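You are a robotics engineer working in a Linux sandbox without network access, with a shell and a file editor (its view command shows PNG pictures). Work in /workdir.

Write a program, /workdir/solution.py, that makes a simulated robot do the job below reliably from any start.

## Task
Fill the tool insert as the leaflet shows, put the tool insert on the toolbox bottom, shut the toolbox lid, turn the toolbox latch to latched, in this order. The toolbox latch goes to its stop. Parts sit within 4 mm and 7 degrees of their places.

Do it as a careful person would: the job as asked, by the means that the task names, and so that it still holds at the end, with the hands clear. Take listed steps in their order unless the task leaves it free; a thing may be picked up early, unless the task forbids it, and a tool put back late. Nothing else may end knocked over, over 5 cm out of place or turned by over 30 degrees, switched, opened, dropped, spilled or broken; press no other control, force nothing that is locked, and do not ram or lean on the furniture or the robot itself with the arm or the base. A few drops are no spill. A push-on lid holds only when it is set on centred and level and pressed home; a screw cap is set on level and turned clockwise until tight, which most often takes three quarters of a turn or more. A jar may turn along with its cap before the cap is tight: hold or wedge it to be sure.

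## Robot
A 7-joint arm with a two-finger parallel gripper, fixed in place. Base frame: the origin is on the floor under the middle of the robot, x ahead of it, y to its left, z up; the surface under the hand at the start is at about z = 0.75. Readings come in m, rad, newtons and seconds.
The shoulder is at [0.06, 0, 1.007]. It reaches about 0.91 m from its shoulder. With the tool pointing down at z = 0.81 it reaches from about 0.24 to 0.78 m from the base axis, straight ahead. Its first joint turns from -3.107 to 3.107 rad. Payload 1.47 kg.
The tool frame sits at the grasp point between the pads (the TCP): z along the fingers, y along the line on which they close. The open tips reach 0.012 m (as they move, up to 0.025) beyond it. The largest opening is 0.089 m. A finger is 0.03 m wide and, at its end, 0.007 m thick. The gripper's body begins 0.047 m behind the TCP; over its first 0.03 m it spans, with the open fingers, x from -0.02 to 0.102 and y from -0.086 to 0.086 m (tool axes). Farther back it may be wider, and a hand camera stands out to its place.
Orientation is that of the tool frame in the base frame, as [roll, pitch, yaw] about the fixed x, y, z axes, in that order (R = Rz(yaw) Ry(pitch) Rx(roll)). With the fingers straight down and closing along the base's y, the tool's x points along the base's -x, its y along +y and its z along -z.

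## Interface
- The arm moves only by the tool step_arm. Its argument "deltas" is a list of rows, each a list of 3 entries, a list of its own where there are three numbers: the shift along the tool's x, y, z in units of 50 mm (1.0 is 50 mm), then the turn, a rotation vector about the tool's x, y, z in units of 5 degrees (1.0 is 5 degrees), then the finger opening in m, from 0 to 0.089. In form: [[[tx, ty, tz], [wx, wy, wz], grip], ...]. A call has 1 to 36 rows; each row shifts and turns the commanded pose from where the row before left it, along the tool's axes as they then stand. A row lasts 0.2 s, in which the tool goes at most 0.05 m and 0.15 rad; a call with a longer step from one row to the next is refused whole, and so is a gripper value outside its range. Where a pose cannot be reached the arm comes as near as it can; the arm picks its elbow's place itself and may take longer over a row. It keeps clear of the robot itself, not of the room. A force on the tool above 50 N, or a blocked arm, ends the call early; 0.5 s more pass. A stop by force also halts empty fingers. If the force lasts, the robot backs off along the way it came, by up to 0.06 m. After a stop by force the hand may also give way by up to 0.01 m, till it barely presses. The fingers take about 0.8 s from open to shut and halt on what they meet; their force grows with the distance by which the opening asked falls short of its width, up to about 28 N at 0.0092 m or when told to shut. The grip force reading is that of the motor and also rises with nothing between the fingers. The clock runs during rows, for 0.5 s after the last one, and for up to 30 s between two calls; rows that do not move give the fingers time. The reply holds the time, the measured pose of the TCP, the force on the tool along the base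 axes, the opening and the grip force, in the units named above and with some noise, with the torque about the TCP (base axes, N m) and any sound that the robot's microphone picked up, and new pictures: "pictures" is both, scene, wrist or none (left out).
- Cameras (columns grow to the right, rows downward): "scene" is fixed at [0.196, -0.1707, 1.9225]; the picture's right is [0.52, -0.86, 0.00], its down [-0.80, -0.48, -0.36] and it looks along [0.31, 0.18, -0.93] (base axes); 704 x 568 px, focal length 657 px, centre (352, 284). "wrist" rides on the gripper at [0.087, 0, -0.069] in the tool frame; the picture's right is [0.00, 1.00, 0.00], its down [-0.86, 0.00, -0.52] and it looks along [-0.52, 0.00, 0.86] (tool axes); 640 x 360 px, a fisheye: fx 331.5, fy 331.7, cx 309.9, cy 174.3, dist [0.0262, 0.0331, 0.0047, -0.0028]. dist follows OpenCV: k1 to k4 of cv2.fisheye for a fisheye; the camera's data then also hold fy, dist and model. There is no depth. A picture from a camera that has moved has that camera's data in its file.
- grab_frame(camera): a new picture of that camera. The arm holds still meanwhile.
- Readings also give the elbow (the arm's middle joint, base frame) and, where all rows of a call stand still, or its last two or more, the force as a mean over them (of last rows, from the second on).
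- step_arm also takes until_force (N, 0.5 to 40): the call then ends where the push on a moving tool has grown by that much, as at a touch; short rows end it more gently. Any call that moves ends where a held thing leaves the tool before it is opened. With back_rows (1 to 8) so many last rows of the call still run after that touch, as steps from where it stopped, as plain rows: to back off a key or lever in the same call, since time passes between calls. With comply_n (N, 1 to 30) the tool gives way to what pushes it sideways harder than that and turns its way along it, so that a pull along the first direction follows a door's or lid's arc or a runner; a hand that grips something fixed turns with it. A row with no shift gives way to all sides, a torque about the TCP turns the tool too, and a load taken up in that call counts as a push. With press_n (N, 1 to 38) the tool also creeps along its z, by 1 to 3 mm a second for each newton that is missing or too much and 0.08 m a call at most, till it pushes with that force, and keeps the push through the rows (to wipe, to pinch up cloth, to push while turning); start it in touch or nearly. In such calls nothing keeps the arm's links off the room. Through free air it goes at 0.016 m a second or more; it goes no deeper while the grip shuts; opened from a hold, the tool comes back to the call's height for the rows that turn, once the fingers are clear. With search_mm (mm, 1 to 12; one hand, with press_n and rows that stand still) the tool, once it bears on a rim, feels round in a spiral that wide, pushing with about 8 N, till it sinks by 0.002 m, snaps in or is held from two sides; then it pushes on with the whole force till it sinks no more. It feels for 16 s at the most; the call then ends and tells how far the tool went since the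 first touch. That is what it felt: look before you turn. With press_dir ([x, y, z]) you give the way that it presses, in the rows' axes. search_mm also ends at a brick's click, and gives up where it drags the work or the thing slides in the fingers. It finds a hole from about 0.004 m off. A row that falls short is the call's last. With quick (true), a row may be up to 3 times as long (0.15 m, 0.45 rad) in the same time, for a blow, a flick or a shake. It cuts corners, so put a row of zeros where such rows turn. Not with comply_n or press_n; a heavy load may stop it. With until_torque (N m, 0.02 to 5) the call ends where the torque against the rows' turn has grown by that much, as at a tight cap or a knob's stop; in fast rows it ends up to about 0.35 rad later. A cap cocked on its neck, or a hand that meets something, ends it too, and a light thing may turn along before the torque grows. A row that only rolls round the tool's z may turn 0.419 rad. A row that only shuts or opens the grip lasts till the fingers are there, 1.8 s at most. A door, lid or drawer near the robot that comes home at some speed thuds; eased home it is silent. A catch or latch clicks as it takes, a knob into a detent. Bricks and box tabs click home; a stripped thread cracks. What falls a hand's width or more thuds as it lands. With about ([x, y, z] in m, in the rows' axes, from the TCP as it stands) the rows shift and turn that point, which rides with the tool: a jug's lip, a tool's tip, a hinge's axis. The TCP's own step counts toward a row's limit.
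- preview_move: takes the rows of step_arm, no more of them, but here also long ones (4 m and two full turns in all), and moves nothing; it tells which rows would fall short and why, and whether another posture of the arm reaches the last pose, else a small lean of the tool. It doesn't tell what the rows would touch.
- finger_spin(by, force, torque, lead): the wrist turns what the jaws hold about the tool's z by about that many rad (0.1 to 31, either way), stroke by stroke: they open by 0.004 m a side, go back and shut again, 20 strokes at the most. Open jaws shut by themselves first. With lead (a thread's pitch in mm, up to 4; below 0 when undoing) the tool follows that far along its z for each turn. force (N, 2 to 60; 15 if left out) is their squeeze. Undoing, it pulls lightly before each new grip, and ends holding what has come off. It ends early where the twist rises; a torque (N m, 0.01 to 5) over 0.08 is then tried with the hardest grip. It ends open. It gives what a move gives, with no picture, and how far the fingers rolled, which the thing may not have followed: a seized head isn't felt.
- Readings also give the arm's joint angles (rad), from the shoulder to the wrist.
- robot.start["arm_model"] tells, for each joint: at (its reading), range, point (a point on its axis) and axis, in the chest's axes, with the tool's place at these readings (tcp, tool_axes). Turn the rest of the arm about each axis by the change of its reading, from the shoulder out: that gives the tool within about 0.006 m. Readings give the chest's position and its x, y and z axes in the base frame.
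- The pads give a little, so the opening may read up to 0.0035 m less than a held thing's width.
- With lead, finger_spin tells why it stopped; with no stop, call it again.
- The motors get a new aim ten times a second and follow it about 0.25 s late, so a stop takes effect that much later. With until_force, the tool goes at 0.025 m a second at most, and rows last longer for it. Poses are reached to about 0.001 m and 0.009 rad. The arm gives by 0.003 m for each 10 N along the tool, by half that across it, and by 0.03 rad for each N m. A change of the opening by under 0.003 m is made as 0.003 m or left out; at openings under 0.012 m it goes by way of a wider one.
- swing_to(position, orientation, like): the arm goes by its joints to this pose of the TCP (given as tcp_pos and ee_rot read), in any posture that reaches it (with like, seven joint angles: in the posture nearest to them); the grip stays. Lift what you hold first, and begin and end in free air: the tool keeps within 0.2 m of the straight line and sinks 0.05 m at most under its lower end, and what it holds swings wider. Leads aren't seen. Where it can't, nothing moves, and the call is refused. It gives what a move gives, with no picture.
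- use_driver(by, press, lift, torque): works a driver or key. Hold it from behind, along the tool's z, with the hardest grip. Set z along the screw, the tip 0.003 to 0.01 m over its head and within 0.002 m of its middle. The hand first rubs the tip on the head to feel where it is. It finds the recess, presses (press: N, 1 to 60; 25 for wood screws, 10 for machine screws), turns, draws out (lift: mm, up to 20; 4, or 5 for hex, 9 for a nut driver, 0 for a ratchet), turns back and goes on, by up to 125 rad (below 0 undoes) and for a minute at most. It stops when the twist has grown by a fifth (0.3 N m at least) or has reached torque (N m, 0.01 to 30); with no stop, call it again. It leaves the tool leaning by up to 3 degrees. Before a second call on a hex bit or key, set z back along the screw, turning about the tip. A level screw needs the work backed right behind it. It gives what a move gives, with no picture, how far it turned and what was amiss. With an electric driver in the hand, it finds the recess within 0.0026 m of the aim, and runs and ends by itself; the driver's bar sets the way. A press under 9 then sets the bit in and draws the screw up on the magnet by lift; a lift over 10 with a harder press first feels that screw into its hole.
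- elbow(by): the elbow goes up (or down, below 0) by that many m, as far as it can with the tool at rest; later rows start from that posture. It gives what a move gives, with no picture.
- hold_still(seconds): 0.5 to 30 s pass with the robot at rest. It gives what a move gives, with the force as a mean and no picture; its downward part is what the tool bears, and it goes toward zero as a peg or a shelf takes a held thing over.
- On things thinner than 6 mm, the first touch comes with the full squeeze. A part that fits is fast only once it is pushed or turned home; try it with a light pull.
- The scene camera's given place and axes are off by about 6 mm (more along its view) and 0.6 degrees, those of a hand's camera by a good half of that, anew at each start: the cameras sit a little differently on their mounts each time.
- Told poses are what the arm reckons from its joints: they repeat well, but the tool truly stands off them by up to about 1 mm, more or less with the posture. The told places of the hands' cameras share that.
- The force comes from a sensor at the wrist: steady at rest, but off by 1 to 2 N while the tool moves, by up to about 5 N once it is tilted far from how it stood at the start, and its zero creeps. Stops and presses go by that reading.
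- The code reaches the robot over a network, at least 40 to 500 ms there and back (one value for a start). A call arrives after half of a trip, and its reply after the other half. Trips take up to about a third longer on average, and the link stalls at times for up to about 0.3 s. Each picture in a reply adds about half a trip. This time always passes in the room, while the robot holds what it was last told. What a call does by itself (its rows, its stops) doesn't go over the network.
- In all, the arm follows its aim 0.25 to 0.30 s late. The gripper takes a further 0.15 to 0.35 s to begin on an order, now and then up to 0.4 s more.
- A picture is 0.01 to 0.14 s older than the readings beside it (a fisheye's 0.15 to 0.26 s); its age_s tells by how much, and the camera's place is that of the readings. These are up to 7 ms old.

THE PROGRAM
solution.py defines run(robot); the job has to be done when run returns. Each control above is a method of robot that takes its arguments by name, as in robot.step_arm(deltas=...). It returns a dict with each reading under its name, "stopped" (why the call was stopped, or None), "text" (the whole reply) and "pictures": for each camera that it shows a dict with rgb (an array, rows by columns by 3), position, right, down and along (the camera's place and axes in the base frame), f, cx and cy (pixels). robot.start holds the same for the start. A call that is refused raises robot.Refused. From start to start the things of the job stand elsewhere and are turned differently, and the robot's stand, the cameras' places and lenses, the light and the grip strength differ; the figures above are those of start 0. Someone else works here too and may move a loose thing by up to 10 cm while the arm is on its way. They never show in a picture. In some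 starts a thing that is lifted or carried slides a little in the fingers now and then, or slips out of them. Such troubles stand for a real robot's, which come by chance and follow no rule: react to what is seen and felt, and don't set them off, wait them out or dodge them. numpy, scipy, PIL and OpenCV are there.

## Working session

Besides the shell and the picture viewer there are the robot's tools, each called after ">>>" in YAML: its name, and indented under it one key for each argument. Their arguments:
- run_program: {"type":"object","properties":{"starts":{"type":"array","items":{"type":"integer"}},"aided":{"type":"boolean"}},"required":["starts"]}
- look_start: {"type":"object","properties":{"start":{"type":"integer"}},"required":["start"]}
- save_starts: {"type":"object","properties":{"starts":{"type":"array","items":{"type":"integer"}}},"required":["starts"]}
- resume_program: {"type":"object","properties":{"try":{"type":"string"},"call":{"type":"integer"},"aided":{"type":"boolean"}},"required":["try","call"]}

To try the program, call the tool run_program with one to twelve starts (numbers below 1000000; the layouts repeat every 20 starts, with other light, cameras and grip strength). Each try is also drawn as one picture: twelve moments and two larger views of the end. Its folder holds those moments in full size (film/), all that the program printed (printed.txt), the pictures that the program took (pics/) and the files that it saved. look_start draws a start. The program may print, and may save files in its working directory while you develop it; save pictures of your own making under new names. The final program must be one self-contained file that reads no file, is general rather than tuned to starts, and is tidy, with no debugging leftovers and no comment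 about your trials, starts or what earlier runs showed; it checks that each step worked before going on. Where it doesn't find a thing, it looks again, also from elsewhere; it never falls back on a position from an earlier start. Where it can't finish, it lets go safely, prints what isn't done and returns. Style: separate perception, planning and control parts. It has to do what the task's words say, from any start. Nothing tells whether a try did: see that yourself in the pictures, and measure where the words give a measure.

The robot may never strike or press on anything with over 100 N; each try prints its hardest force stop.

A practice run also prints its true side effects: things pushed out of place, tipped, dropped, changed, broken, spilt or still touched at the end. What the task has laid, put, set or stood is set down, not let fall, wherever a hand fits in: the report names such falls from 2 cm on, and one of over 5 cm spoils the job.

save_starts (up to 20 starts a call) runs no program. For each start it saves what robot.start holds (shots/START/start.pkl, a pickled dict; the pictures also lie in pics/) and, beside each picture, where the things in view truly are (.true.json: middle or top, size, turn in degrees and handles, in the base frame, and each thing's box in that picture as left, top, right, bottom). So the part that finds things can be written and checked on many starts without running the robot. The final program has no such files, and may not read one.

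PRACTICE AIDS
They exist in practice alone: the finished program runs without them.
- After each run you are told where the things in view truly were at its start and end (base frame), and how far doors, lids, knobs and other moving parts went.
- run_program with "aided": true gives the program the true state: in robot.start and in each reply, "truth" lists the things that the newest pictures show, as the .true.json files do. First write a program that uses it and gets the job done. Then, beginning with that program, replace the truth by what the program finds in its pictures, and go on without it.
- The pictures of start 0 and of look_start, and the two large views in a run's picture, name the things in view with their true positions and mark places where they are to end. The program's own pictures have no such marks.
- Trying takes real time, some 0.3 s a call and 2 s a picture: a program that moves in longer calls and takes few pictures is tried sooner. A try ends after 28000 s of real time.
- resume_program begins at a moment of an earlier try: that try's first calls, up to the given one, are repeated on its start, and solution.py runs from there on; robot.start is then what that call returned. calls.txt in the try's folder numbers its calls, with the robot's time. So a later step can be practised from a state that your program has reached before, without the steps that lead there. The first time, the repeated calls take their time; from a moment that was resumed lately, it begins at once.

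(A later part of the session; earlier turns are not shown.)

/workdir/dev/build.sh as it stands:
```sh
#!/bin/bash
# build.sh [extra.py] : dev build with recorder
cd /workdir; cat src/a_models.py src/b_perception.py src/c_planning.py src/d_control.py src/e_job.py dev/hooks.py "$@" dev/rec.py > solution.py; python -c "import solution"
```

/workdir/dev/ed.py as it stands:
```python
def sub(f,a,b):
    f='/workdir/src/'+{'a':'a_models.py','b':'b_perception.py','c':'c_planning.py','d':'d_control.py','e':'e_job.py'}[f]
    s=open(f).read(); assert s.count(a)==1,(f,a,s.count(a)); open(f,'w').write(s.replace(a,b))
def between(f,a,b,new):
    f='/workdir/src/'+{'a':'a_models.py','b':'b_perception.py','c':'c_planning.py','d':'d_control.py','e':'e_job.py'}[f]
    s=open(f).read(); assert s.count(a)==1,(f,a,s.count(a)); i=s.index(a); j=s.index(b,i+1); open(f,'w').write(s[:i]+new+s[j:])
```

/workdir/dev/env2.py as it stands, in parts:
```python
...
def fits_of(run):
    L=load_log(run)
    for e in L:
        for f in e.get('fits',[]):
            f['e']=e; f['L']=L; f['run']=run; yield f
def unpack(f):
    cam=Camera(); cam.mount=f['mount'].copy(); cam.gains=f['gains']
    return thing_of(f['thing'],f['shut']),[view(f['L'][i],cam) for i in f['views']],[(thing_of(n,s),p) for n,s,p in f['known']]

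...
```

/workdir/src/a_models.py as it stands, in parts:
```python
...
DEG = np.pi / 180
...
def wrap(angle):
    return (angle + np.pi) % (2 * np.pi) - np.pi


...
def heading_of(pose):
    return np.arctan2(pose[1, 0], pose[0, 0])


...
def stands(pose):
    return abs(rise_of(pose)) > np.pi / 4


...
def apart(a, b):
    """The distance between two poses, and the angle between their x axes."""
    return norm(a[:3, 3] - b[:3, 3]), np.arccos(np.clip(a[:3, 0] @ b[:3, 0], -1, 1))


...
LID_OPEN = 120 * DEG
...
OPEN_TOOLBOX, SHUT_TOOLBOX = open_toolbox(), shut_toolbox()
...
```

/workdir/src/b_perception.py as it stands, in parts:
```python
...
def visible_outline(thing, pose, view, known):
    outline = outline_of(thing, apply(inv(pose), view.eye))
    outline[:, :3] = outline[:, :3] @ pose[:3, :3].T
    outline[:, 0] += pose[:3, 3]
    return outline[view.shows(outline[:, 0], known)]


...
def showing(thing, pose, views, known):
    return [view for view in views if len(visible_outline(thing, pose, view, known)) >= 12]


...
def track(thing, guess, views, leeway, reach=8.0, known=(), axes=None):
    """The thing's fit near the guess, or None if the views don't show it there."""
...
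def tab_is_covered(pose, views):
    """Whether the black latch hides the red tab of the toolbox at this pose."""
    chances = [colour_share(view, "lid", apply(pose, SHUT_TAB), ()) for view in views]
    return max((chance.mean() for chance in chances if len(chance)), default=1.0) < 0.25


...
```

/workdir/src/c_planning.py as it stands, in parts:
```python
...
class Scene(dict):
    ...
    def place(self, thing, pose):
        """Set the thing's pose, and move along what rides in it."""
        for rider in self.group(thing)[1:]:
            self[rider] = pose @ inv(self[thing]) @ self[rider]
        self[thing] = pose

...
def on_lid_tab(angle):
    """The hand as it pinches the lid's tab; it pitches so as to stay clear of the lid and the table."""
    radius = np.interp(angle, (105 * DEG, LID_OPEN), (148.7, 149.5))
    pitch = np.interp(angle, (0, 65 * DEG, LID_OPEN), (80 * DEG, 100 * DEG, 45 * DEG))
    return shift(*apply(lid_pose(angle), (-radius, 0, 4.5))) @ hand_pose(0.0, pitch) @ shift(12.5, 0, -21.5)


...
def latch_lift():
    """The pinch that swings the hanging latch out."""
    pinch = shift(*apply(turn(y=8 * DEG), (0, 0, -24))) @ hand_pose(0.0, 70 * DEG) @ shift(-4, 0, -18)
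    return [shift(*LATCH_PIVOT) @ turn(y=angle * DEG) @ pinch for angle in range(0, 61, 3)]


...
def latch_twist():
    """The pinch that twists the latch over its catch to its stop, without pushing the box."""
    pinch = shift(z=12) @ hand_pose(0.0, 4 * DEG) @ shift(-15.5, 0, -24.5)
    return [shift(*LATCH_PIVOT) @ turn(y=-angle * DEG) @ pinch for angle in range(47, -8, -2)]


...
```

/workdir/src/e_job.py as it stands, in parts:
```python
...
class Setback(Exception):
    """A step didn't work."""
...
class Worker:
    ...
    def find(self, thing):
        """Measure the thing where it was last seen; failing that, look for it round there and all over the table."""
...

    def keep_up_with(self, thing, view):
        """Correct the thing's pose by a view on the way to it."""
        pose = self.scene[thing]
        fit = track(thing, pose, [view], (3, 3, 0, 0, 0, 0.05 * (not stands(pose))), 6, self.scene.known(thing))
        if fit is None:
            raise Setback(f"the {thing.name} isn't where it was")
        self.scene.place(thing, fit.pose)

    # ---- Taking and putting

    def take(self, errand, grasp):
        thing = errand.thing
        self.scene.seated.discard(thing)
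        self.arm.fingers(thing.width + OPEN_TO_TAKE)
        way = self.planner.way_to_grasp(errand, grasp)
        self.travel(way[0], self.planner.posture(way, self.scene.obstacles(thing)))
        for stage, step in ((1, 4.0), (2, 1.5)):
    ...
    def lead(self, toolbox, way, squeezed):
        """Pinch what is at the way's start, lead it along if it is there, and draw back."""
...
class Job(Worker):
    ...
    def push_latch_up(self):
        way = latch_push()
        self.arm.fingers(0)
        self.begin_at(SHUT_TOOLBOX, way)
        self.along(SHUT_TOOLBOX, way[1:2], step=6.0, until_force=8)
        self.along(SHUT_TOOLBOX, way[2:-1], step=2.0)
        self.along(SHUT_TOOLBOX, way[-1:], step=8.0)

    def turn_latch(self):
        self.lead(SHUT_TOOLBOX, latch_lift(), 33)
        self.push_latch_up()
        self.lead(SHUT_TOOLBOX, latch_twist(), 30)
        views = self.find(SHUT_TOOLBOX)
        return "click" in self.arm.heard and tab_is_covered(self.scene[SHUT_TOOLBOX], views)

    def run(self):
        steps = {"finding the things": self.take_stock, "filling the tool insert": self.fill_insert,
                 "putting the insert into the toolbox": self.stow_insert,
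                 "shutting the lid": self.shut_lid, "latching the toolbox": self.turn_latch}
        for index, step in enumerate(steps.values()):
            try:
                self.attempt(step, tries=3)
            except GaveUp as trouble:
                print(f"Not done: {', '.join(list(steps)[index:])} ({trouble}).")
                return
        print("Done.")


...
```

```bash
cd /workdir; cat src/d_control.py; cat src/a_models.py
```

```text
# ======================================================================================
# Control
# ======================================================================================

class Arm:
    """Moves the hand and keeps the latest readings."""
    MAX_ROWS = 36

    def __init__(self, robot):
        self.robot = robot
        self.heard = ""
        self._read(robot.start)
        self.aim = self.pose
        self.opening = min(self.gap, 89.0)

    def _read(self, reply):
        rotation = Rotation.from_euler("xyz", reply["ee_rot"]).as_matrix()
        self.pose = frame(rotation, 1000 * np.array(reply["tcp_pos"]))
        self.joints = np.array(reply["joint angles"])
        self.gap = 1000 * reply["finger_gap"]
        self.stopped = reply["stopped"]
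        self.heard += str(reply.get("heard", ""))
        return reply

    def _row(self, step=np.eye(4)):
        return [(step[:3, 3] / 50).tolist(), (turn_vector(step) / (5 * DEG)).tolist(), self.opening / 1000]

    def _rows(self, poses):
        return [self._row(inv(a) @ b) for a, b in zip(poses, poses[1:])]

    def _send(self, rows, pictures="none", **options):
        return self._read(self.robot.step_arm(deltas=rows, pictures=pictures, **options))

    def can_follow(self, poses):
        """Whether the robot expects to get through these poses from where it is."""
        return "every row is in reach" in self.robot.preview_move(deltas=self._rows([self.aim, *poses]))["text"]

    def move(self, *poses, step=20.0, turn_step=5 * DEG, **options):
        """Go straight through the poses, at most `step` a row. Tells whether the hand got there."""
        points = [self.aim]
        for pose in poses:
            start = points[-1]
            way, twist = pose[:3, 3] - start[:3, 3], turn_vector(inv(start) @ pose)
            count = max(1, int(np.ceil(max(norm(way) / step, norm(twist) / turn_step) - 1e-6)))
            points += [shift(*way * i / count) @ start @ turn(*twist * i / count) for i in range(1, count + 1)]
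        for first in range(0, len(points) - 1, self.MAX_ROWS):
            stretch = points[first:first + self.MAX_ROWS + 1]
            self._send(self._rows(stretch), **options)
            off = inv(stretch[-1]) @ self.pose
            if self.stopped or norm(off[:3, 3]) > 6 or norm(turn_vector(off)) > 4 * DEG:
                self.aim = self.pose
                return False
            self.aim = stretch[-1]
        return True

    def lag(self, point):
        """By how much this point of the hand is short of its aim, along the table."""
        return (apply(self.aim, point) - apply(self.pose, point)) * (1, 1, 0)

    def feel_for_hole(self, radius, force):
        """Press straight down and feel round until what the hand holds sinks."""
        self._send([self._row()] * 5, press_n=force, search_mm=radius, press_dir=(-self.aim[2, :3]).tolist())
        self.aim = self.pose

    def swing(self, pose, joints):
        """Go by the joints to this pose in this posture. Tells whether the hand got there."""
        try:
            self._read(self.robot.swing_to(position=(pose[:3, 3] / 1000).tolist(),
                                           orientation=Rotation.from_matrix(pose[:3, :3]).as_euler("xyz").tolist(),
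                                           like=joints.tolist()))
        except self.robot.Refused:
            return False
        arrived = not self.stopped and norm((self.pose - pose)[:3, 3]) < 8
        self.aim = pose if arrived else self.pose
        return arrived

    def fingers(self, opening):
        self.opening = float(opening)
        self._send([self._row()] * 4)

    def look(self):
        """A picture of the wrist camera with the hand at rest."""
        return self._send([self._row()] * 3, pictures="wrist")["pictures"]["wrist"]


"""Fill a tool insert, put it into the toolbox, shut the lid and latch it.

Lengths are in millimetres and angles in radians; poses are 4 x 4 matrices.
The file has five parts: models, perception, planning, control and the job.
"""
import collections
import functools
import itertools
from dataclasses import dataclass

import cv2
import numpy as np
from numpy.linalg import inv, norm
from scipy.spatial import ConvexHull
from scipy.spatial.distance import cdist
from scipy.spatial.transform import Rotation

# ======================================================================================
# Geometry and models of the things
# ======================================================================================

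DEG = np.pi / 180
TABLE = 750.0
UP = np.array([0.0, 0.0, 1.0])


def frame(rotation=None, origin=(0, 0, 0)):
    pose = np.eye(4)
    if rotation is not None:
        pose[:3, :3] = rotation
    pose[:3, 3] = origin
    return pose


def shift(x=0.0, y=0.0, z=0.0):
    return frame(origin=(x, y, z))


def turn(x=0.0, y=0.0, z=0.0):
    """The rotation with this rotation vector."""
    return frame(cv2.Rodrigues(np.array([x, y, z], float))[0])


def turn_vector(pose):
    return cv2.Rodrigues(pose[:3, :3].copy())[0].ravel()


def wrap(angle):
    return (angle + np.pi) % (2 * np.pi) - np.pi


def apply(pose, points):
    return np.asarray(points, float) @ pose[:3, :3].T + pose[:3, 3]


def unit(vectors):
    vectors = np.asarray(vectors, float)
    return vectors / (norm(vectors, axis=-1, keepdims=True) + 1e-12)


def heading_of(pose):
    return np.arctan2(pose[1, 0], pose[0, 0])


def rise_of(pose):
    """Angle of the pose's x axis over the horizontal."""
    return np.arcsin(np.clip(pose[2, 0], -1, 1))


def stands(pose):
    return abs(rise_of(pose)) > np.pi / 4


def level_frame(pose):
    return shift(*pose[:3, 3]) @ turn(z=heading_of(pose))


def apart(a, b):
    """The distance between two poses, and the angle between their x axes."""
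    return norm(a[:3, 3] - b[:3, 3]), np.arccos(np.clip(a[:3, 0] @ b[:3, 0], -1, 1))


def axis_pose(origin, heading, rise=0.0):
    """Pose with its x axis along this heading and rise, and a level y axis."""
    return shift(*origin) @ turn(z=heading) @ turn(y=-rise)


def hand_pose(heading=0.0, pitch=0.0, roll=0.0):
    """Fingers down with the camera toward the heading; pitch swings the fingers that way."""
    return turn(z=heading) @ turn(x=roll) @ turn(y=-pitch) @ np.diag([1.0, -1.0, -1.0, 1.0])


def box(x, y, z):
    """An axis-aligned box as its lower and upper corner."""
    return np.sort(np.array([x, y, z], float), axis=1).T


def corners(boxes):
    return np.array([c for b in boxes for c in itertools.product(*b.T)])


def circle(count):
    angles = np.arange(count) * 2 * np.pi / count
    return np.c_[np.cos(angles), np.sin(angles), 0 * angles]


def lattice(x, y, z):
    return np.array(list(itertools.product(x, y, z)), float)


def rounded_outline(x, y, z, radius):
    """Points round a level rectangle with rounded corners."""
    ways = circle(16) @ turn(z=1e-3)[:3, :3]
    return np.c_[np.where(ways[:, 0] > 0, x[1] - radius, x[0] + radius),
                 np.where(ways[:, 1] > 0, y[1] - radius, y[0] + radius), np.full(16, z)] + radius * ways


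# Colours as they look once the table is balanced to "wood". Bare metal has none of its own.
COLOURS = {name: np.array(rgb, float) for name, rgb in {
    "metal": (0, 0, 0), "wood": (.58, .51, .41), "board": (.66, .54, .37), "white": (.74, .73, .71),
    "black": (.10, .11, .12), "lid": (.38, .09, .07), "navy": (.12, .13, .29), "blue": (.11, .20, .46),
    "orange": (.64, .27, .15), "amber": (.56, .28, .14), "green": (.15, .36, .19), "yellow": (.56, .44, .12),
    "red": (.48, .16, .15), "pink": (.58, .32, .42), "purple": (.29, .17, .41),
}.items()}

# Colours between grey and wood: their ranges of warmth and of brightness, and how vivid they get.
PLAIN_COLOURS = {"wood": ((0.14, 0.5), (-2.4, 1), 0.05), "board": ((0.28, 0.5), (-2, 1), 0.06),
                 "white": ((-0.1, 0.125), (-1.45, 1), 0.06), "black": ((-0.3, 0.14), (-9, -1.25), 0.18)}


class Piece:
    """A convex piece of a thing. One without a colour shows no edges; a hollow one hides nothing."""

    def __init__(self, vertices, colour=None, hollow=False):
        hull = ConvexHull(vertices)
        self.vertices, self.colour, self.hollow = hull.points[hull.vertices], colour, hollow
        self.planes = np.unique(hull.equations.round(3), axis=0)

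    def crossing(self, points, rays):
        """How far along each ray the piece ends, or minus infinity where the ray's line misses it."""
        rates = rays @ self.planes[:, :3].T + 1e-9
        reach = -(points @ self.planes[:, :3].T + self.planes[:, 3]) / rates
        enters, leaves = np.where(rates < 0, reach, -np.inf).max(axis=1), np.where(rates > 0, reach, np.inf).min(axis=1)
        return np.where((leaves > enters) & (not self.hollow), leaves, -np.inf)


def blocks(*boxes, colour=None):
    return [Piece(corners([b]), colour) for b in boxes]


@dataclass(eq=False)
class Thing:
    name: str
    pieces: list
    probes: list = ()       # (colour, weight, points): where its colours are, or with a weight under 0 are not
    rests: list = (shift(z=TABLE),)     # the ways it can lie, at the base's origin
    marks: list = ()        # (colour, points, tangents, outward): further edges on it
    width: float = 0.0      # how wide it is where the fingers take it
    is_socket: bool = False

    def __post_init__(self):
        self.vertices = np.vstack([piece.vertices for piece in self.pieces])


@dataclass(eq=False)
class Part(Thing):
    """A turned part. Its x axis runs from handle to tip, or from drive end to hex end."""
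    profile: np.ndarray = None      # rows of (x, radius)
    seat: np.ndarray = None         # its place in the insert's frame
    grip_at: float = 0.0            # where on the axis the fingers take it

    def radius(self, x):
        return np.interp(x, *self.profile.T)


def turned_pieces(sections):
    ring = np.roll(circle(20), 1, axis=1)
    return [Piece(np.vstack([(x, 0, 0) + r * ring for x, r in ends]), colour)
            for colour, profile in sections for ends in zip(profile, profile[1:])]


def screwdriver(name, sections, seat, grip_at, width, height, rise):
    colour, handle = max(sections, key=lambda section: max(r for _, r in section[1]))
    profile = np.vstack([section[1] for section in sections])
    along = np.linspace(handle[0][0] + 8, handle[-1][0] - 8, 7)
    beside = np.r_[lattice(along[::2], np.array([-1, 1]) * (width / 2 + 6), [0]), [(profile[0, 0] - 8, 0, 0)]]
    probes = [(colour, 1.0, lattice(along, [0], [0])), (colour, -1.0, beside), ("wood", 0.2, beside),
              ("wood", -0.3, lattice(np.linspace(15, 60, 4), [0], [0])),
              ("wood", 0.3, lattice(np.linspace(25, 60, 2), (-8, 8), [0]))]
    return Part(name, turned_pieces(sections), probes, [axis_pose((0, 0, TABLE + height), 0.0, rise)], profile=profile,
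                seat=axis_pose((*seat[:2], 15.0), seat[2]), grip_at=grip_at, width=width)


def socket(colour, size, peg):
    r, sleeve = size / 2 + 2.5, colour.replace("white", "metal")
    sections = [(None, ((-12.5, r - 1), (-10.2, r - 0.4))), (sleeve, ((-10.2, r), (10, r))),
                (None, ((10, r - 0.3), (10.8, r + 0.2), (13, r - 0.45)))]
    ring, axis = np.roll(circle(36), 1, axis=1), np.array([1.0, 0, 0])
    marks = [(edge, x * axis + radius * ring, np.cross(axis, ring), outward) for edge, x, radius, outward in (
        (sleeve, -10.2, r, -axis), (sleeve, -12.5, 0.56 * SQUARE_DRIVE, ring), ("metal", -12.5, r - 1, ring),
        (sleeve, 10, r, axis), (sleeve, 13, 0.525 * size - 0.1, ring), ("metal", 13, r - 0.4, ring))]
    within, around = lattice((-9, -4, 1), (-r / 2, r / 2), (-r / 2, r / 2)), np.roll(circle(8), 1, axis=1) * (r + 12)
    probes = [(colour, 0.25, within), (colour, -0.3, around), ("wood", 0.1, around)]
    rests = [axis_pose((0, 0, TABLE + 12.5), 0.0, np.pi / 2), shift(z=TABLE + r)]
    return Part(colour + " socket", turned_pieces(sections), probes, rests, marks,
                profile=np.array([(-12.5, r), (12.5, r)]),
                seat=axis_pose((*peg, 13.2), 0.0, np.pi / 2), width=2 * r, is_socket=True)


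BOARD_TOP = 9.0
PLATE_TOP = 3.5
SQUARE_DRIVE = 6.35

# The parts in the order of the leaflet. The insert's frame lies in the middle of its plate's
# top, with x toward the pegs.
SCREWDRIVERS = (
    screwdriver("big cross-head screwdriver",
                [("navy", ((-82, 2.5), (-79.9, 7.4), (-77.5, 10.2), (-71.3, 12.7), (-39.7, 13.2), (-19.7, 10.6),
                           (-10, 8.7), (-3, 9.1), (2.5, 10.7), (6.5, 9.8))),
                 ("metal", ((6.5, 2.4), (79.3, 2.2)))],
                (-30.9, -33.3, 0.0), -38.0, 28.0, 10.3, -3 * DEG),
    screwdriver("slim flat screwdriver",
                [("black", ((-68, 2.4), (-66.2, 4.7), (-63.2, 5.6), (-24.1, 5.5), (-17.7, 3.3), (-11.9, 5.4),
                            (-8.3, 4.5))),
                 ("black", ((-8.3, 1.4), (54.7, 1.4))), ("metal", ((54.7, 1.7), (67.4, 2.0)))],
                (-42.75, 19.0, 0.0), -36.0, 12.0, 5.4, 0.0),
    screwdriver("slim cross-head screwdriver",
                [("orange", ((-67.8, 2.8), (-65.8, 4.9), (-62.9, 5.7), (-24.1, 5.6), (-17.5, 3.4), (-11.9, 5.6),
                             (-8.1, 4.6))),
                 ("metal", ((-8.1, 1.4), (68, 1.3)))],
                (-19.4, 40.5, np.pi), -36.0, 12.0, 5.3, -2.9 * DEG),
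    screwdriver("mains tester",
                [("amber", ((-68.9, 2.8), (-66.8, 5.8), (-59.7, 6.1))),
                 ("blue", ((-59.7, 5.6), (-54.8, 7.1), (-20.1, 7.1), (-10.9, 4.5), (-2.4, 6.1), (4.3, 3.6),
                           (49.3, 3), (52.4, 1.5))),
                 ("metal", ((52.4, 1.5), (68.4, 1.3)))],
                (-19.75, -2.8, np.pi), -27.0, 15.0, 6.5, -2.1 * DEG),
)
SLEEVES = {"green": 10, "yellow": 8, "red": 7, "pink": 13, "purple": 12, "white": 11}
SOCKETS = tuple(socket(*sleeve, peg) for sleeve, peg in zip(SLEEVES.items(), itertools.product((69.3, 99.3), (-33, 0, 33))))
PARTS = SCREWDRIVERS + SOCKETS
TESTER = SCREWDRIVERS[3]
PEG_HEIGHT = 11.0

PLATE = box((-114, 114), (-50.5, 50.5), (-PLATE_TOP, 0))
HANDLE = box((47.3, 59.3), (-16, 16), (42, 60.5))
WALLS = (HANDLE, box((50.5, 55.5), (-16, 16), (0, 42)), box((50.5, 55.5), (-50.5, 50.5), (0, 20)),
         box((-116, -112.3), (-51.5, 51.5), (-4.5, 18)))
CRADLES = {
    "navy": (box((-93, -88), (-50, -16.3), (0, 19.5)), box((13.3, 18.6), (-39.1, -27.4), (0, 20.5))),
    "black": (box((-103, -98), (10, 28), (0, 19)), box((-7.6, -2.4), (14.3, 23.9), (0, 19.6)),
              box((26.6, 29.3), (14.9, 23.2), (0, 16.5))),
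    "orange": (box((36.5, 41.7), (31.2, 49.4), (0, 18.6)), box((-58.8, -53.6), (35.4, 45.1), (0, 19.7)),
               box((-92.5, -89.5), (36.3, 44.2), (0, 17))),
    "blue": (box((25.5, 30.5), (-13.7, 7.9), (0, 19.5)), box((-62.7, -57.5), (-9.3, 3.5), (0, 20)),
             box((-93.7, -90.3), (-7, 1.4), (0, 16.8))),
}
INSERT_BOXES = WALLS + sum(CRADLES.values(), ())


def straight_mark(colour, start, end, outward):
    way = np.subtract(end, start)
    return colour, np.linspace(start, end, int(norm(way) / 6) + 2), unit(way), outward


def tool_insert():
    discs = {part.pieces[1].colour: part.seat[:3, 3] * (1, 1, 0) + 0.7 * UP for part in SOCKETS[:5]}
    ring = circle(30)
    marks = [(colour, centre + 12.5 * ring, np.cross(UP, ring), ring) for colour, centre in discs.items()]
    probes = [(colour, 1.0, centre + 8 * circle(4)) for colour, centre in discs.items()]
    probes.append(("white", 0.5, lattice((-75, -35, 5), (-42, -18, 30), [0.7])))
    pieces = blocks(PLATE, colour="white") + blocks(*WALLS)
    for colour, boxes in CRADLES.items():
        pieces += blocks(*boxes, colour=colour)
    return Thing("tool insert", pieces, probes, [shift(z=TABLE + PLATE_TOP)], marks, width=12.0)


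INSERT = tool_insert()

BOARD_SLAB = box((-50, 50), (-65, 65), (0, BOARD_TOP))
BOARD = Thing("board", blocks(BOARD_SLAB, colour="board"),
              [("board", 1.0, lattice((-44, 0, 44), (-59, -20, 20, 59), [BOARD_TOP])),
               ("board", -0.7, np.r_[lattice((-58, 58), (-50, 0, 50), [BOARD_TOP]),
                                     lattice((-35, 0, 35), (-73, 73), [BOARD_TOP])])])

LEAFLET_LEAN = turn(y=-60 * DEG)
LEAFLET_CARD = box((0, 297), (-210, 210), (-1, 1))
LEAFLET = Thing("leaflet", [Piece(apply(LEAFLET_LEAN, corners([LEAFLET_CARD])), "white")],
                [("white", 1.0, apply(LEAFLET_LEAN, lattice((8, 50), np.linspace(-200, 200, 9), [0]))),
                 ("wood", 2.0, np.r_[lattice([-12], np.linspace(-200, 200, 9), [0]), lattice([0], (-225, 225), [0])])])

# The toolbox's frame lies on the table under the middle of its free bottom, with x toward the hinge.
BOX_FLOOR = 4.0
BOX_BODY = box((-61.8, 80), (-138.4, 138.4), (0, 95))
HINGE = (85.5, 0.0, 95.0)
LATCH_PIVOT = (-65.0, 0.0, 78.0)
LATCH_SWEEP = box((-95, -62), (-14, 14), (50, 105))
LID_OPEN = 120 * DEG
LID_BODY = box((-147.3, -5.5), (-137.3, 137.3), (0, 45))
LID_TAB = box((-154.8, -146), (-16.6, 16.6), (-4, 5))
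SHUT_TAB = lattice((-67.5, -66), (-10, -5, 0, 5, 10), [100])
OPEN_TRAY = box((52, 120), (-130, 130), (100, 134))


def lid_pose(angle):
    """The lid's frame, on the hinge, in the toolbox's frame."""
    return shift(*HINGE) @ turn(y=angle)


def shell(*levels):
    """Points round a body with rounded corners, from its (front, back, half width, height) at several levels."""
    return np.vstack([rounded_outline((front, back), (-y, y), z, 11.5) for front, back, y, z in levels])


RIM = shell((-60.5, 80, 138.9, 88.7), (-60.5, 80, 138.9, 95))
TUB = shell((-52.2, 72, 124.9, 0), (-57.5, 77, 133.8, 88.7))
LID = shell((-146.5, 0, 138.9, 0.7), (-139.7, -8.8, 132.9, 29.5), (-127.1, -20.8, 125.7, 40.3))
ACROSS = np.linspace(-120, 120, 5)
ROUND_THE_BOX = ("wood", 1.0, np.r_[lattice([-85], ACROSS[[0, 1, 3, 4]], [50]), lattice((-40, 20), (-160, 160), [95])])


def open_toolbox():
    lid = lid_pose(LID_OPEN)
    pieces = [Piece(RIM, "black", hollow=True), Piece(apply(lid, LID), "lid"), Piece(apply(lid, corners([LID_TAB])), "lid"),
              *blocks(box((-82, -57), (-20, 20), (44, 84)), box((52, 125), (-142, 142), (95, 134)),
                      box((-57, -52), (-130, 130), (0, 94)),
                      *(box((-55, 76), (side * 128, side * 134), (0, 94)) for side in (1, -1)))]
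    probes = [("black", 1.0, lattice((-48, 0, 50), ACROSS, [95])),
              ("lid", 1.5, apply(lid, lattice([-125], ACROSS, [20]))), ROUND_THE_BOX]
    marks = [straight_mark("white", (-48.9, -110, BOX_FLOOR), (-48.9, 110, BOX_FLOOR), (-1, 0, 0))]
    marks += [straight_mark("white", (-40, y, BOX_FLOOR), (58, y, BOX_FLOOR), (0, np.sign(y), 0)) for y in (-124.4, 124.4)]
    return Thing("open toolbox", pieces, probes, marks=marks)


def shut_toolbox():
    pieces = [Piece(RIM, "black"), Piece(TUB, "black"), Piece(apply(lid_pose(0.0), LID), "lid"),
              *blocks(box((-82, -57), (-20, 20), (44, 104)), box((-56, 76), (-130, 130), (0, 3)))]
    return Thing("shut toolbox", pieces, [("lid", 1.0, lattice((-40, 55), ACROSS, [133])), ROUND_THE_BOX])


OPEN_TOOLBOX, SHUT_TOOLBOX = open_toolbox(), shut_toolbox()

CAMERA_AT = np.array([87.0, 0.0, -69.0])
CAMERA_LOOKS = unit([-0.52, 0.0, 0.86])


def finger_tip(gap):
    """How far the finger tips reach beyond the TCP at this opening."""
    return 25.0 - max(gap / 2 - 6.0, 0.0) ** 2 / 114.0


def finger_boxes(gap):
    tip, inner = finger_tip(gap), gap / 2
    steps = ((7.0, tip), (12.5, tip - 10), (32.0, tip - 37), (52.0, tip - 53))
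    return [box((-15.5, 15.5), (side * inner, side * (inner + thick)), (-80, end))
            for thick, end in steps for side in (1, -1)]


def hand_boxes(gap):
    return finger_boxes(gap) + [box((-37, 37), (-51, 51), (-150, -47)),
                                box((30, 106), (-22, 22), (-150, -63)),
                                box((-56, -33), (-20, 20), (-150, -82))]
```

```bash
cd /workdir; cat dev/env2.py | head -60; cat dev/lt.py; ls runs | tail -15
```

```text
exec(open('/workdir/dev/env.py').read())
THINGS={t.name:t for t in (*PARTS,INSERT,BOARD,LEAFLET,OPEN_TOOLBOX)}
THINGS['toolbox']=OPEN_TOOLBOX
def thing_of(n,shut=False): return SHUT_TOOLBOX if shut else THINGS[n]
def fits_of(run):
    L=load_log(run)
    for e in L:
        for f in e.get('fits',[]):
            f['e']=e; f['L']=L; f['run']=run; yield f
def unpack(f):
    cam=Camera(); cam.mount=f['mount'].copy(); cam.gains=f['gains']
    return thing_of(f['thing'],f['shut']),[view(f['L'][i],cam) for i in f['views']],[(thing_of(n,s),p) for n,s,p in f['known']]

def planner_at(f):
    L=f['L']; sc=Scene()
    for n,s,p in f['known']: sc[thing_of(n,s)]=p
    th=thing_of(f['thing'],f['shut']); sc[th]=f['pose']
    st=[e['state'] for e in L[:f['e']['i']+1] if 'state' in e][-1]
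    sc.seated={THINGS[n] for n in st['seated']}-{th}; sc.free_spots=st['spots']
    return Planner(Kinematics(L[0]['r']),sc),th
exec(open('/workdir/dev/env2.py').read())
import glob
N=on_lid_tab(LID_OPEN)
for run in sys.argv[1:]:
    run=os.path.basename(run); L=load_log(run)
    for e in L:
        if e['tag'].startswith('lead open') and e['call']=='step_arm' and len(e['kw']['deltas'])==36:
            i=e['i']; H=hand_of(L[i-2]); H1=hand_of(L[i-1]); T=L[i-1]['truth']; B=true_poses(T)[OPEN_TOOLBOX]
            lid=1000*np.array(T['toolbox lid']['centre'])
            f=[f for x in L[:i] for f in x.get('fits',[])][-1]; Lf=B@lid_pose(LID_OPEN)
            corner=lambda H,F: apply(inv(F),apply(H,(-12.5,0,21.5)))
            print(run[4:],i,'gap %.1f'%(1000*L[i-1]['r']['finger_gap']),'true lid frame',corner(H,Lf).round(1),corner(H1,Lf).round(1),'est',corner(H,f['pose']@lid_pose(LID_OPEN)).round(1),'box est-true',apply(inv(B),f['pose'][:3,3]).round(1),'F',L[i-2]['r']['wrist_force'],L[i-1]['r']['wrist_force'],'STOP' if e['r']['stopped'] else '', T['toolbox lid'].get('angle'))
019_start75
019_start76
020_start62
020_start63
020_start64
020_start66
020_start67
020_start68
020_start71
020_start72
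020_start75
020_start77
020_start78
020_start79
021_start63
```

```bash
cd /workdir; cat dev/k1.py; cat dev/k2.py; cat dev/seats.py
```

```text
exec(open('/workdir/dev/env2.py').read())
import collections
R=collections.defaultdict(list)
for run in sys.argv[1:]:
    run=os.path.basename(run.rstrip('/'))
    for f in fits_of(run):
        if f['who'] not in ('check_seat','track_in_seat'): continue
        th,V,K=unpack(f)
        if not th.is_socket: continue
        V=showing(th,f['guess'],V,K)
        if not V: print(run,f['e']['i'],th.name,'not shown'); continue
        t=[t for t in f['e']['r'].get('truth',[]) if t['name']==NAMES.get(th,th.name)]
        g=fit_outline(th,f['guess'],V,(3,3,4,0,0,0),6,K)
        d,a=apart(g.pose,f['guess'])
        key=(f['e']['tag'][:4],len(V))
        R[key].append((d,a/DEG,100*min(g.support),100*np.mean(g.support),100*np.mean(f['support'])))
        if d>1.4 or (t and t[0]['tilt']>3): print(run[4:],f['e']['i'],key,th.name[:6],'d %.1f a %.1f'%(d,a/DEG),np.round(g.support,2),np.round(f['support'],2),'true tilt',t and t[0]['tilt'],[len(visible_outline(th,g.pose,v,K)) for v in V])
for k in R: print(k,len(R[k]),np.mean(R[k],0),np.std(R[k],0))
exec(open('/workdir/dev/env2.py').read())
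# every lifted in-hand view: no-change hypothesis against the search, with truth
for run in sys.argv[1:]:
    run=os.path.basename(run.rstrip('/')); seen=set()
    for f in fits_of(run):
        if f['who'] not in ('check_hold','track_in_hand') or f['e']['tag'].startswith('take') or f['e']['i'] in seen: continue
        seen.add(f['e']['i'])
        th,V,K=unpack(f); H=hand_of(f['e']); t=[t for t in f['e']['r'].get('truth',[]) if t['name']==NAMES.get(th,th.name)]
        if not t: continue
        pose,pads,v=f['guess'],f['axes'],V[0]
        share=len(visible_outline(th,pose,v,K))/max(1,len(visible_outline(th,pose,v,())))
        def fit(g,reach,sink): return track(th,g,[v],(0.3,0.4,sink,0.01,0.02,0.02),reach,K,pads)
        def among(turns,slides,sink):
            poses=[pads@turn(*a*DEG)@inv(pads)@pose for a in turns]
            return fit(best_aligned(th,poses,np.outer(slides,pads[:3,2]),[v],K),4,sink)
        a=fit(pose,6,0.3)
        if th in SCREWDRIVERS: a=max(filter(None,[a,among(lattice([0],[0],np.arange(-3,3.1,.5)),[0],0.3)]),key=lambda g:g.support[0],default=None)
        tip,slide=(10,6) if th in SCREWDRIVERS else (30,15)
        b=among(lattice([0],np.linspace(-tip,tip,21),[0]),np.arange(0,slide,0.5),1.0)
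        c=1000*np.array(t[0]['centre'])
        def show(p):
            r=abs(rise_of(p)/DEG); return 'e %.1f t %2.0f'%(norm(apply(p,(0,0,28.5*(th is INSERT)))-c),90-r if th.is_socket else r)
        sa,sb=[g.support[0] if g else 0 for g in (a,b)]
        e0=norm(apply(a.pose if a else pose,(0,0,28.5*(th is INSERT)))-c)
        if sb>sa+0.04 or e0>3 or share<0.6: print(run[4:],f['e']['i'],th.name[:10],'vis %.2f'%share,'| stay %.2f'%sa,show(a.pose if a else pose),'| moved %.2f'%sb,b and show(b.pose),'| true tilt',t[0]['tilt'])
exec(open('/workdir/dev/env2.py').read())
for run in sys.argv[1:]:
    run=os.path.basename(run.rstrip('/')); L=load_log(run); o=[]
    for step in ('stow_insert','shut_lid'):
        k=[e['i'] for e in L if e.get('state',{}).get('step')==step]
        if not k: continue
        T=L[k[0]]['truth']; P=true_poses(T); I=P[INSERT].copy(); I[2,3]=1000*T['tool insert']['foot_top_z'][0]+3.5
        D=np.array([apply(inv(I),P[p][:3,3])-p.seat[:3,3] for p in PARTS])
        A=[T[NAMES[p]]['tilt'] if p.is_socket else abs(wrap(heading_of(P[p])-heading_of(I@p.seat)))/DEG for p in PARTS]
        o.append(' '.join('%.1f'%norm(d) for d in D)+' ang %d'%max(A))
        if step=='shut_lid': o.append(str(err(I,P[OPEN_TOOLBOX])[:3].round(1)))
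    print(run[4:],' | '.join(o))
```

```bash
cd /workdir; cat > dev/ku.py <<'E'
exec(open('/workdir/dev/env2.py').read())
import collections
R=collections.defaultdict(list)
for run in sys.argv[1:]:
    run=os.path.basename(run.rstrip('/')); last=None
    for f in fits_of(run):
        if f['who']!='keep_up_with' : continue
        th,V,K=unpack(f)
        if isinstance(th,Part): continue
        n=len(visible_outline(th,f['guess'],V[0],K))
        tag=f['e']['tag'].split()[0]; z=1000*f['e']['r']['tcp_pos'][2]
        key=(th.name,tag,'low' if (z<840 and th is INSERT) else 'hi', 'sock' if 'socket' in f['e']['tag'] else '')
        if f['pose'] is None: print(run,f['e']['i'],key,n,'none'); continue
        d=np.r_[(f['pose'][:3,3]-f['guess'][:3,3])[:2], wrap(heading_of(f['pose'])-heading_of(f['guess']))/DEG]
        R[key].append((n,f['support'][0]*100,norm(d[:2]),abs(d[2])))
        if f['support'][0]<0.74 or norm(d[:2])>2.0 : print(run[4:],f['e']['i'],key,n,'%.2f'%f['support'][0],d.round(1),'z%d'%z)
for k in R: print(k,len(R[k]),np.percentile(R[k],[0,10,50,90],axis=0).round(1).T.tolist())
E
python dev/ku.py runs/020_* 2>&1 | cut -c1-220
```

```text
start62 41 ('tool insert', 'put', 'hi', '') 217 0.74 [-0.9 -0.1 -0.1] z856
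start62 65 ('tool insert', 'put', 'low', '') 151 0.71 [ 0.1 -0.6 -0. ] z817
start62 377 ('shut toolbox', 'lead', 'hi', '') 165 0.62 [ 0.3 -0.3  0.1] z820
start62 388 ('shut toolbox', 'lead', 'hi', '') 140 0.70 [2.6 1.7 0.6] z793
start62 397 ('shut toolbox', 'lead', 'hi', '') 151 0.88 [-2.1 -2.  -0.5] z865
start63 39 ('tool insert', 'put', 'low', '') 209 0.63 [-0.5  0.2 -0.1] z813
start63 63 ('tool insert', 'put', 'low', '') 158 0.65 [ 0.2  0.4 -0. ] z816
start63 68 ('tool insert', 'put', 'hi', '') 211 0.74 [-0.2 -0.3 -0.1] z861
start63 85 ('tool insert', 'put', 'hi', '') 272 0.89 [-2.6  0.6  0.2] z859
start63 142 ('tool insert', 'put', 'hi', '') 259 0.85 [ 0.9 -2.3  0.1] z857
start63 161 ('tool insert', 'put', 'low', '') 204 0.73 [-0.4  0.7  0. ] z812
start63 205 ('tool insert', 'put', 'low', '') 178 0.73 [-0.3  0.8 -0. ] z814
start63 280 ('tool insert', 'take', 'hi', '') 357 0.79 [0.2 2.3 0. ] z843
start63 365 ('shut toolbox', 'lead', 'hi', '') 158 0.50 [ 1.  -0.1  1.1] z820
start63 375 ('shut toolbox', 'lead', 'hi', '') 128 0.51 [ 2.8 -2.4  1.2] z793
start63 384 ('shut toolbox', 'lead', 'hi', '') 155 0.72 [ 0.8  0.8 -1.9] z865
start64 145 ('tool insert', 'put', 'low', '') 209 0.74 [0.6 0.1 0. ] z813
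start64 429 ('shut toolbox', 'lead', 'hi', '') 165 0.61 [-0.8 -0.3  0.3] z819
start64 439 ('shut toolbox', 'lead', 'hi', '') 139 0.69 [-0.1 -2.7 -0.7] z793
start64 448 ('shut toolbox', 'lead', 'hi', '') 151 0.85 [0.8 2.8 0.3] z865
start66 244 ('tool insert', 'put', 'low', '') 254 0.73 [ 0.1 -0.1 -0. ] z813
start66 362 ('shut toolbox', 'lead', 'hi', '') 164 0.67 [0.5 0.6 0.1] z819
start66 373 ('shut toolbox', 'lead', 'hi', '') 140 0.71 [-0.6  4.  -0.2] z793
start66 381 ('shut toolbox', 'lead', 'hi', '') 146 0.82 [-0.2 -4.   0.2] z864
start68 65 ('tool insert', 'put', 'low', '') 154 0.67 [-0.2  0.3  0. ] z817
start68 116 ('tool insert', 'put', 'hi', '') 205 0.73 [-2.7  1.1  0.4] z857
start68 342 ('shut toolbox', 'lead', 'hi', '') 160 0.73 [ 0.4 -0.7  0.2] z820
start68 352 ('shut toolbox', 'lead', 'hi', '') 130 0.70 [ 0.  -2.3  1.2] z792
start68 360 ('shut toolbox', 'lead', 'hi', '') 151 0.77 [-0.1  2.1 -1.2] z864
start71 71 ('tool insert', 'put', 'hi', '') 48 0.70 [-0.7  0.1  0. ] z864
start71 78 ('tool insert', 'put', 'hi', '') 57 0.72 [0.5 0.2 0.4] z864
start71 173 ('tool insert', 'put', 'low', '') 208 0.74 [-0.2  0.3  0. ] z814
start71 331 ('tool insert', 'take', 'hi', '') 361 0.73 [-1.  -0.3  0. ] z846
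start71 369 ('shut toolbox', 'lead', 'hi', '') 163 0.62 [ 1.  -0.7 -0.1] z819
start71 380 ('shut toolbox', 'lead', 'hi', '') 139 0.72 [-0.3 -3.1 -0.3] z793
start71 387 ('shut toolbox', 'lead', 'hi', '') 152 0.84 [-0.8  3.6  0.5] z864
start72 115 ('tool insert', 'put', 'hi', '') 170 0.69 [ 0.4 -0.2 -0. ] z861
start72 165 ('tool insert', 'put', 'low', '') 198 0.71 [-0.3  0.5  0. ] z812
start72 189 ('tool insert', 'put', 'low', '') 193 0.73 [-0.5  0.7  0. ] z811
020_start72 304 ('open toolbox', 'put', 'hi', '') 5 none
start72 332 ('tool insert', 'take', 'hi', '') 373 0.71 [-0.7 -0.3  0.2] z846
start72 370 ('shut toolbox', 'lead', 'hi', '') 163 0.68 [-0.3 -0.4 -0.1] z820
start72 381 ('shut toolbox', 'lead', 'hi', '') 118 0.69 [-0.8  2.2 -0.3] z792
start75 171 ('tool insert', 'put', 'low', '') 205 0.73 [-0.2  0.1  0. ] z813
start75 226 ('tool insert', 'put', 'hi', '') 187 0.92 [-1.5 -1.4 -0.6] z857
start77 325 ('shut toolbox', 'lead', 'hi', '') 165 0.71 [ 0.5 -0.7  0.1] z820
start77 335 ('shut toolbox', 'lead', 'hi', '') 138 0.66 [0.6 1.  0.4] z792
start78 121 ('tool insert', 'put', 'hi', '') 231 0.79 [1.8 1.7 0.4] z858
start78 168 ('tool insert', 'put', 'low', '') 214 0.70 [-0.4 -0.1  0.1] z813
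start78 234 ('tool insert', 'put', 'low', '') 249 0.73 [ 0.3  0.4 -0. ] z813
start78 256 ('tool insert', 'put', 'low', '') 136 0.64 [-1.9  0.4  0.2] z812
start78 272 ('tool insert', 'put', 'low', '') 141 0.69 [-0.1 -0.   0. ] z813
start78 277 ('tool insert', 'put', 'hi', '') 249 0.82 [-2.1  1.2  0.3] z856
start78 342 ('shut toolbox', 'lead', 'hi', '') 168 0.70 [ 0.6 -0.8  0.1] z820
start78 352 ('shut toolbox', 'lead', 'hi', '') 140 0.60 [ 1.3 -1.7  0.8] z792
start78 361 ('shut toolbox', 'lead', 'hi', '') 154 0.86 [-1.3  1.7 -0.7] z865
start79 70 ('tool insert', 'put', 'hi', '') 170 0.74 [ 0.2 -0.3  0.2] z857
start79 395 ('shut toolbox', 'lead', 'hi', '') 163 0.66 [ 0.3 -2.4 -0.1] z820
start79 406 ('shut toolbox', 'lead', 'hi', '') 136 0.71 [ 2.2 -3.8  0. ] z792
start79 415 ('shut toolbox', 'lead', 'hi', '') 151 0.76 [-1.4  3.9  0.1] z864
('tool insert', 'put', 'hi', '') 218 [[46.0, 170.0, 231.0, 272.0], [69.1, 79.8, 87.5, 93.6], [0.0, 0.2, 0.5, 1.3], [0.0, 0.0, 0.1, 0.2]]
('tool insert', 'put', 'low', '') 109 [[44.0, 157.6, 202.0, 248.2], [62.9, 72.9, 79.5, 89.2], [0.0, 0.1, 0.4, 0.7], [0.0, 0.0, 0.0, 0.1]]
('tool insert', 'take', 'hi', '') 22 [[240.0, 307.1, 330.5, 362.9], [70.9, 74.8, 84.6, 90.5], [0.1, 0.2, 0.5, 1.1], [0.0, 0.0, 0.1, 0.1]]
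('open toolbox', 'put', 'hi', '') 20 [[76.0, 99.8, 117.5, 124.2], [75.2, 77.7, 87.6, 92.1], [0.1, 0.5, 0.8, 1.2], [0.0, 0.0, 0.1, 0.2]]
('open toolbox', 'lead', 'hi', '') 13 [[110.0, 110.2, 113.0, 117.8], [80.0, 86.6, 90.4, 91.9], [0.2, 0.4, 1.1, 1.4], [0.0, 0.1, 0.1, 0.2]]
('shut toolbox', 'lead', 'hi', '') 30 [[118.0, 135.4, 151.5, 165.0], [50.0, 60.5, 70.5, 85.0], [0.2, 0.7, 2.2, 4.0], [0.0, 0.1, 0.3, 1.2]]
('tool insert', 'find', 'hi', 'sock') 5 [[225.0, 231.4, 246.0, 254.0], [82.7, 83.5, 85.7, 88.9], [0.0, 0.1, 0.5, 0.8], [0.0, 0.0, 0.1, 0.1]]
('tool insert', 'find', 'low', 'sock') 5 [[179.0, 182.6, 194.0, 194.6], [88.3, 89.0, 90.6, 90.9], [0.1, 0.2, 0.3, 0.6], [0.0, 0.0, 0.0, 0.1]]
('tool insert', 'find', 'hi', '') 1 [[291.0, 291.0, 291.0, 291.0], [82.9, 82.9, 82.9, 82.9], [0.9, 0.9, 0.9, 0.9], [0.1, 0.1, 0.1, 0.1]]
```

```bash
cd /workdir; sed -e 's/if isinstance(th,Part): continue/if not isinstance(th,Part): continue/' -e "s/f\['support'\]\[0\]<0.74 or norm(d\[:2\])>2.0/f['support'][0]<0.70/" dev/ku.py > /tmp/ku2.py; python /tmp/ku2.py runs/020_* 2>&1 | cut -c1-200 | tail -50; cat runs/021_start63/printed.txt | head -20
```

```text
start62 217 ('purple socket', 'take', 'hi', 'sock') 192 0.64 [ 0.1  0.3 -1.2] z851
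start62 219 ('purple socket', 'take', 'hi', 'sock') 203 0.68 [-1.  -0.1  1.3] z806
start62 293 ('white socket', 'take', 'hi', 'sock') 157 0.66 [-0.9 -0.4 90. ] z864
start62 295 ('white socket', 'take', 'hi', 'sock') 175 0.69 [  0.2   0.1 -10.5] z819
start63 239 ('white socket', 'take', 'hi', 'sock') 158 0.69 [-0.1  0.6  0. ] z863
start66 258 ('white socket', 'take', 'hi', 'sock') 157 0.66 [  0.1   0.  173.7] z863
start71 61 ('slim flat screwdriver', 'take', 'hi', '') 88 0.62 [0.1 0.1 0.1] z851
start71 63 ('slim flat screwdriver', 'take', 'hi', '') 83 0.55 [-0.5  0.2  0.5] z806
start72 205 ('pink socket', 'take', 'hi', 'sock') 178 0.65 [ 0.1 -0.6 37.1] z819
start72 257 ('white socket', 'take', 'hi', 'sock') 155 0.69 [ -0.5  -0.3 -51.1] z864
start77 59 ('slim flat screwdriver', 'take', 'hi', '') 86 0.69 [ 0.1 -0.1 -0.2] z806
start79 57 ('slim flat screwdriver', 'take', 'hi', '') 126 0.68 [-0.3  0.2 -0.1] z800
start79 295 ('white socket', 'take', 'hi', 'sock') 155 0.69 [0.  0.5 0. ] z864
('big cross-head screwdriver', 'take', 'hi', '') 42 [[121.0, 124.0, 127.0, 149.9], [85.4, 87.9, 92.1, 95.3], [0.1, 0.2, 0.5, 0.8], [0.0, 0.0, 0.1, 0.2]]
('slim flat screwdriver', 'take', 'hi', '') 22 [[83.0, 86.2, 100.0, 128.7], [55.4, 67.8, 86.1, 98.9], [0.1, 0.2, 0.4, 1.1], [0.0, 0.0, 0.1, 0.2]]
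('slim cross-head screwdriver', 'take', 'hi', '') 22 [[90.0, 92.1, 100.5, 107.9], [84.1, 87.5, 89.9, 94.7], [0.1, 0.2, 0.4, 0.6], [0.0, 0.0, 0.2, 0.4]]
('mains tester', 'take', 'hi', '') 22 [[110.0, 111.0, 122.5, 132.0], [85.7, 91.5, 93.1, 96.3], [0.1, 0.2, 0.3, 0.5], [0.0, 0.0, 0.1, 0.1]]
('green socket', 'take', 'hi', 'sock') 22 [[156.0, 157.0, 159.5, 174.0], [74.8, 81.9, 88.0, 93.1], [0.1, 0.2, 0.5, 0.8], [0.1, 0.2, 14.3, 65.5]]
('yellow socket', 'take', 'hi', 'sock') 22 [[154.0, 155.0, 162.0, 171.0], [73.7, 78.2, 84.9, 92.3], [0.1, 0.2, 0.5, 0.8], [0.1, 1.9, 30.2, 104.3]]
('red socket', 'take', 'hi', 'sock') 28 [[63.0, 136.3, 156.0, 170.3], [75.3, 78.2, 84.7, 90.2], [0.1, 0.2, 0.5, 1.1], [0.0, 0.0, 0.1, 44.2]]
('pink socket', 'take', 'hi', 'sock') 26 [[160.0, 161.0, 176.5, 183.5], [64.6, 72.0, 79.2, 86.2], [0.1, 0.2, 0.5, 0.8], [0.0, 0.0, 0.6, 159.7]]
('purple socket', 'take', 'hi', 'sock') 26 [[155.0, 156.0, 172.5, 186.5], [64.1, 75.5, 84.5, 87.7], [0.1, 0.1, 0.3, 0.7], [0.0, 0.0, 0.1, 53.4]]
('white socket', 'take', 'hi', 'sock') 22 [[155.0, 155.1, 166.0, 174.0], [66.2, 69.0, 78.2, 83.8], [0.1, 0.2, 0.6, 0.9], [0.0, 0.0, 24.9, 133.6]]
[0.6784, 0.3726, 1.0245] [0.6783, 0.3725, 1.0246]
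0 [0.7042, 0.3803, 0.998] [-0.5, -1.1, 2.5] [0.02, -0.06, 0.04] 0.0481 0.3 [('toolbox lid', [0.695, 0.378, 0.895], None)]
1 [0.7034, 0.381, 0.9993] [-0.3, -0.1, 3.3] [0.05, -0.05, 0.06] 0.0332 15.8 [('toolbox lid', [0.695, 0.377, 0.895], None)]
None
2 [0.664, 0.3702, 1.0102] [0.4, 2.0, 3.0] [0.03, -0.1, 0.01] 0.0328 15.5 [('toolbox lid', [0.68, 0.373, 0.908], None)]
None
3 [0.6214, 0.357, 1.0114] [-0.5, 1.1, 2.3] [0.12, -0.09, 0.15] 0.0323 16.0 [('toolbox lid', [0.663, 0.366, 0.919], None)]
None
4 [0.5811, 0.3449, 1.0009] [-0.2, -0.1, -4.0] [-0.01, 0.02, 0.01] 0.0323 16.0 [('toolbox lid', [0.644, 0.36, 0.924], None)]
```

```bash
cd /workdir; cat > /tmp/e1.py <<'E'
exec(open('/workdir/dev/ed.py').read())
between('e','    def keep_up_with(self, thing, view):','    # ---- Taking and putting','''    def keep_up_with(self, thing, view):
        """Correct the thing's pose by a view on the way to it. Only a clear fit may move it far."""
        pose, known = self.scene[thing], self.scene.known(thing)
        fit = track(thing, pose, [view], (3, 3, 0, 0, 0, 0.05 * (not stands(pose))), 6, known)
        if fit is None and showing(thing, pose, [view], known):
            raise Setback(f"the {thing.name} isn't where it was")
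        if fit and (fit.support[0] > 0.7 or apart(pose, fit.pose)[0] < 1.2):
            self.scene.place(thing, fit.pose)

''')
sub('c','''    radius = np.interp(angle, (105 * DEG, LID_OPEN), (148.7, 149.5))
''','')
sub('c','(-radius, 0, 4.5)','(-150.8, 0, 4.5)')
between('e','    def turn_latch(self):','    def run(self):','''    def is_latched(self):
        views = self.find(SHUT_TOOLBOX)
        return "click" in self.arm.heard and tab_is_covered(self.scene[SHUT_TOOLBOX], views)

    def turn_latch(self):
        if self.is_latched():
            return True
        self.lead(SHUT_TOOLBOX, latch_lift(), 33)
        self.push_latch_up()
        self.lead(SHUT_TOOLBOX, latch_twist(), 30)
        return self.is_latched()

''')
E
python /tmp/e1.py; dev/build.sh dev/resume.py; grep -n '^== ' runs/020_start75/p.txt | sed -n '25,60p'
```

```text
266:== seat yellow socket @152 
267:== find yellow socket @152 
281:== take yellow socket  @158 
294:== put  @167 yellow socket
312:== seat red socket @176 
313:== find red socket @176 
329:== take red socket  @184 
342:== put  @193 red socket
360:== seat pink socket @202 
361:== find pink socket @202 
371:== take pink socket  @206 
384:== put  @215 pink socket
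404:== seat purple socket @226 
405:== find purple socket @226 
419:== take purple socket  @234 
432:== put  @243 purple socket
442:== back_off  @248 
445:== seat purple socket @250 
446:== find purple socket @250 
463:== back_off  @258 
466:== seat purple socket @260 
467:== find purple socket @260 
482:== back_off  @266 
485:== seat purple socket @268 
486:== find purple socket @268 
501:== back_off  @274 
504:== seat purple socket @276 
505:== find purple socket @276 
518:== back_off  @283 
521:== seat purple socket @285 
522:== find purple socket @285 
535:== back_off  @291 
538:== seat purple socket @293 
539:== find purple socket @293 
552:== back_off  @299 
555:== seat purple socket @301 
```

```bash
cd /workdir; cat dev/see.py; python dev/see.py 020_start63 365 375 keep_up_with
```

```text
exec(open('/workdir/dev/env2.py').read())
# see.py RUN from to who [thing] : crops of the fits
run,a,b,who=sys.argv[1],int(sys.argv[2]),int(sys.argv[3]),sys.argv[4]; ims=[]
for f in fits_of(run):
    if a<=f['e']['i']<=b and f['who'].startswith(tuple(who.split(','))) and (len(sys.argv)<6 or f['thing'].startswith(sys.argv[5])):
        th,V,K=unpack(f); pose=f['pose'] if f['ok'] else f['guess']
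        t=[t for t in f['e']['r'].get('truth',[]) if t['name']==NAMES.get(th,th.name)]
        H=hand_of(f['e'])
        print(f['e']['i'],f['who'][:7],f['ok'],'est',apply(inv(H),pose[:3,3]).round(1),'rise %.0f'%(rise_of(pose)/DEG),*(('true',apply(inv(H),1000*np.array(t[0]['centre'])).round(1),'tilt',t[0]['tilt'],'yaw',t[0]['yaw']) if t and 'centre' in t[0] else ()),'gap %.1f'%(1000*f['e']['r']['finger_gap']))
        for v in V:
            sc=3 if th.is_socket else 2
            im=overlay(v,[(th,pose)],K,scale=sc,full=True); u=(v.project(pose[:3,3])*sc).astype(int)
            im=cv2.getRectSubPix(im,(380,380),tuple(map(float,u))) if th.is_socket else im[:,430:810] if f["who"][:3]!="loc" and th is not INSERT else cv2.resize(im,None,fx=.5,fy=.5)
            cv2.putText(im,str(f['e']['i']),(3,20),0,.7,(255,255,0),2); ims.append(im)
save('a',grid(ims,min(len(ims),5 if ims[0].shape[1]<400 else 3)))
365 keep_up True est [-23.8   0.4 141.4] rise 0 gap 47.7
375 keep_up True est [ 11.7   3.1 156.8] rise 0 gap 0.0
```

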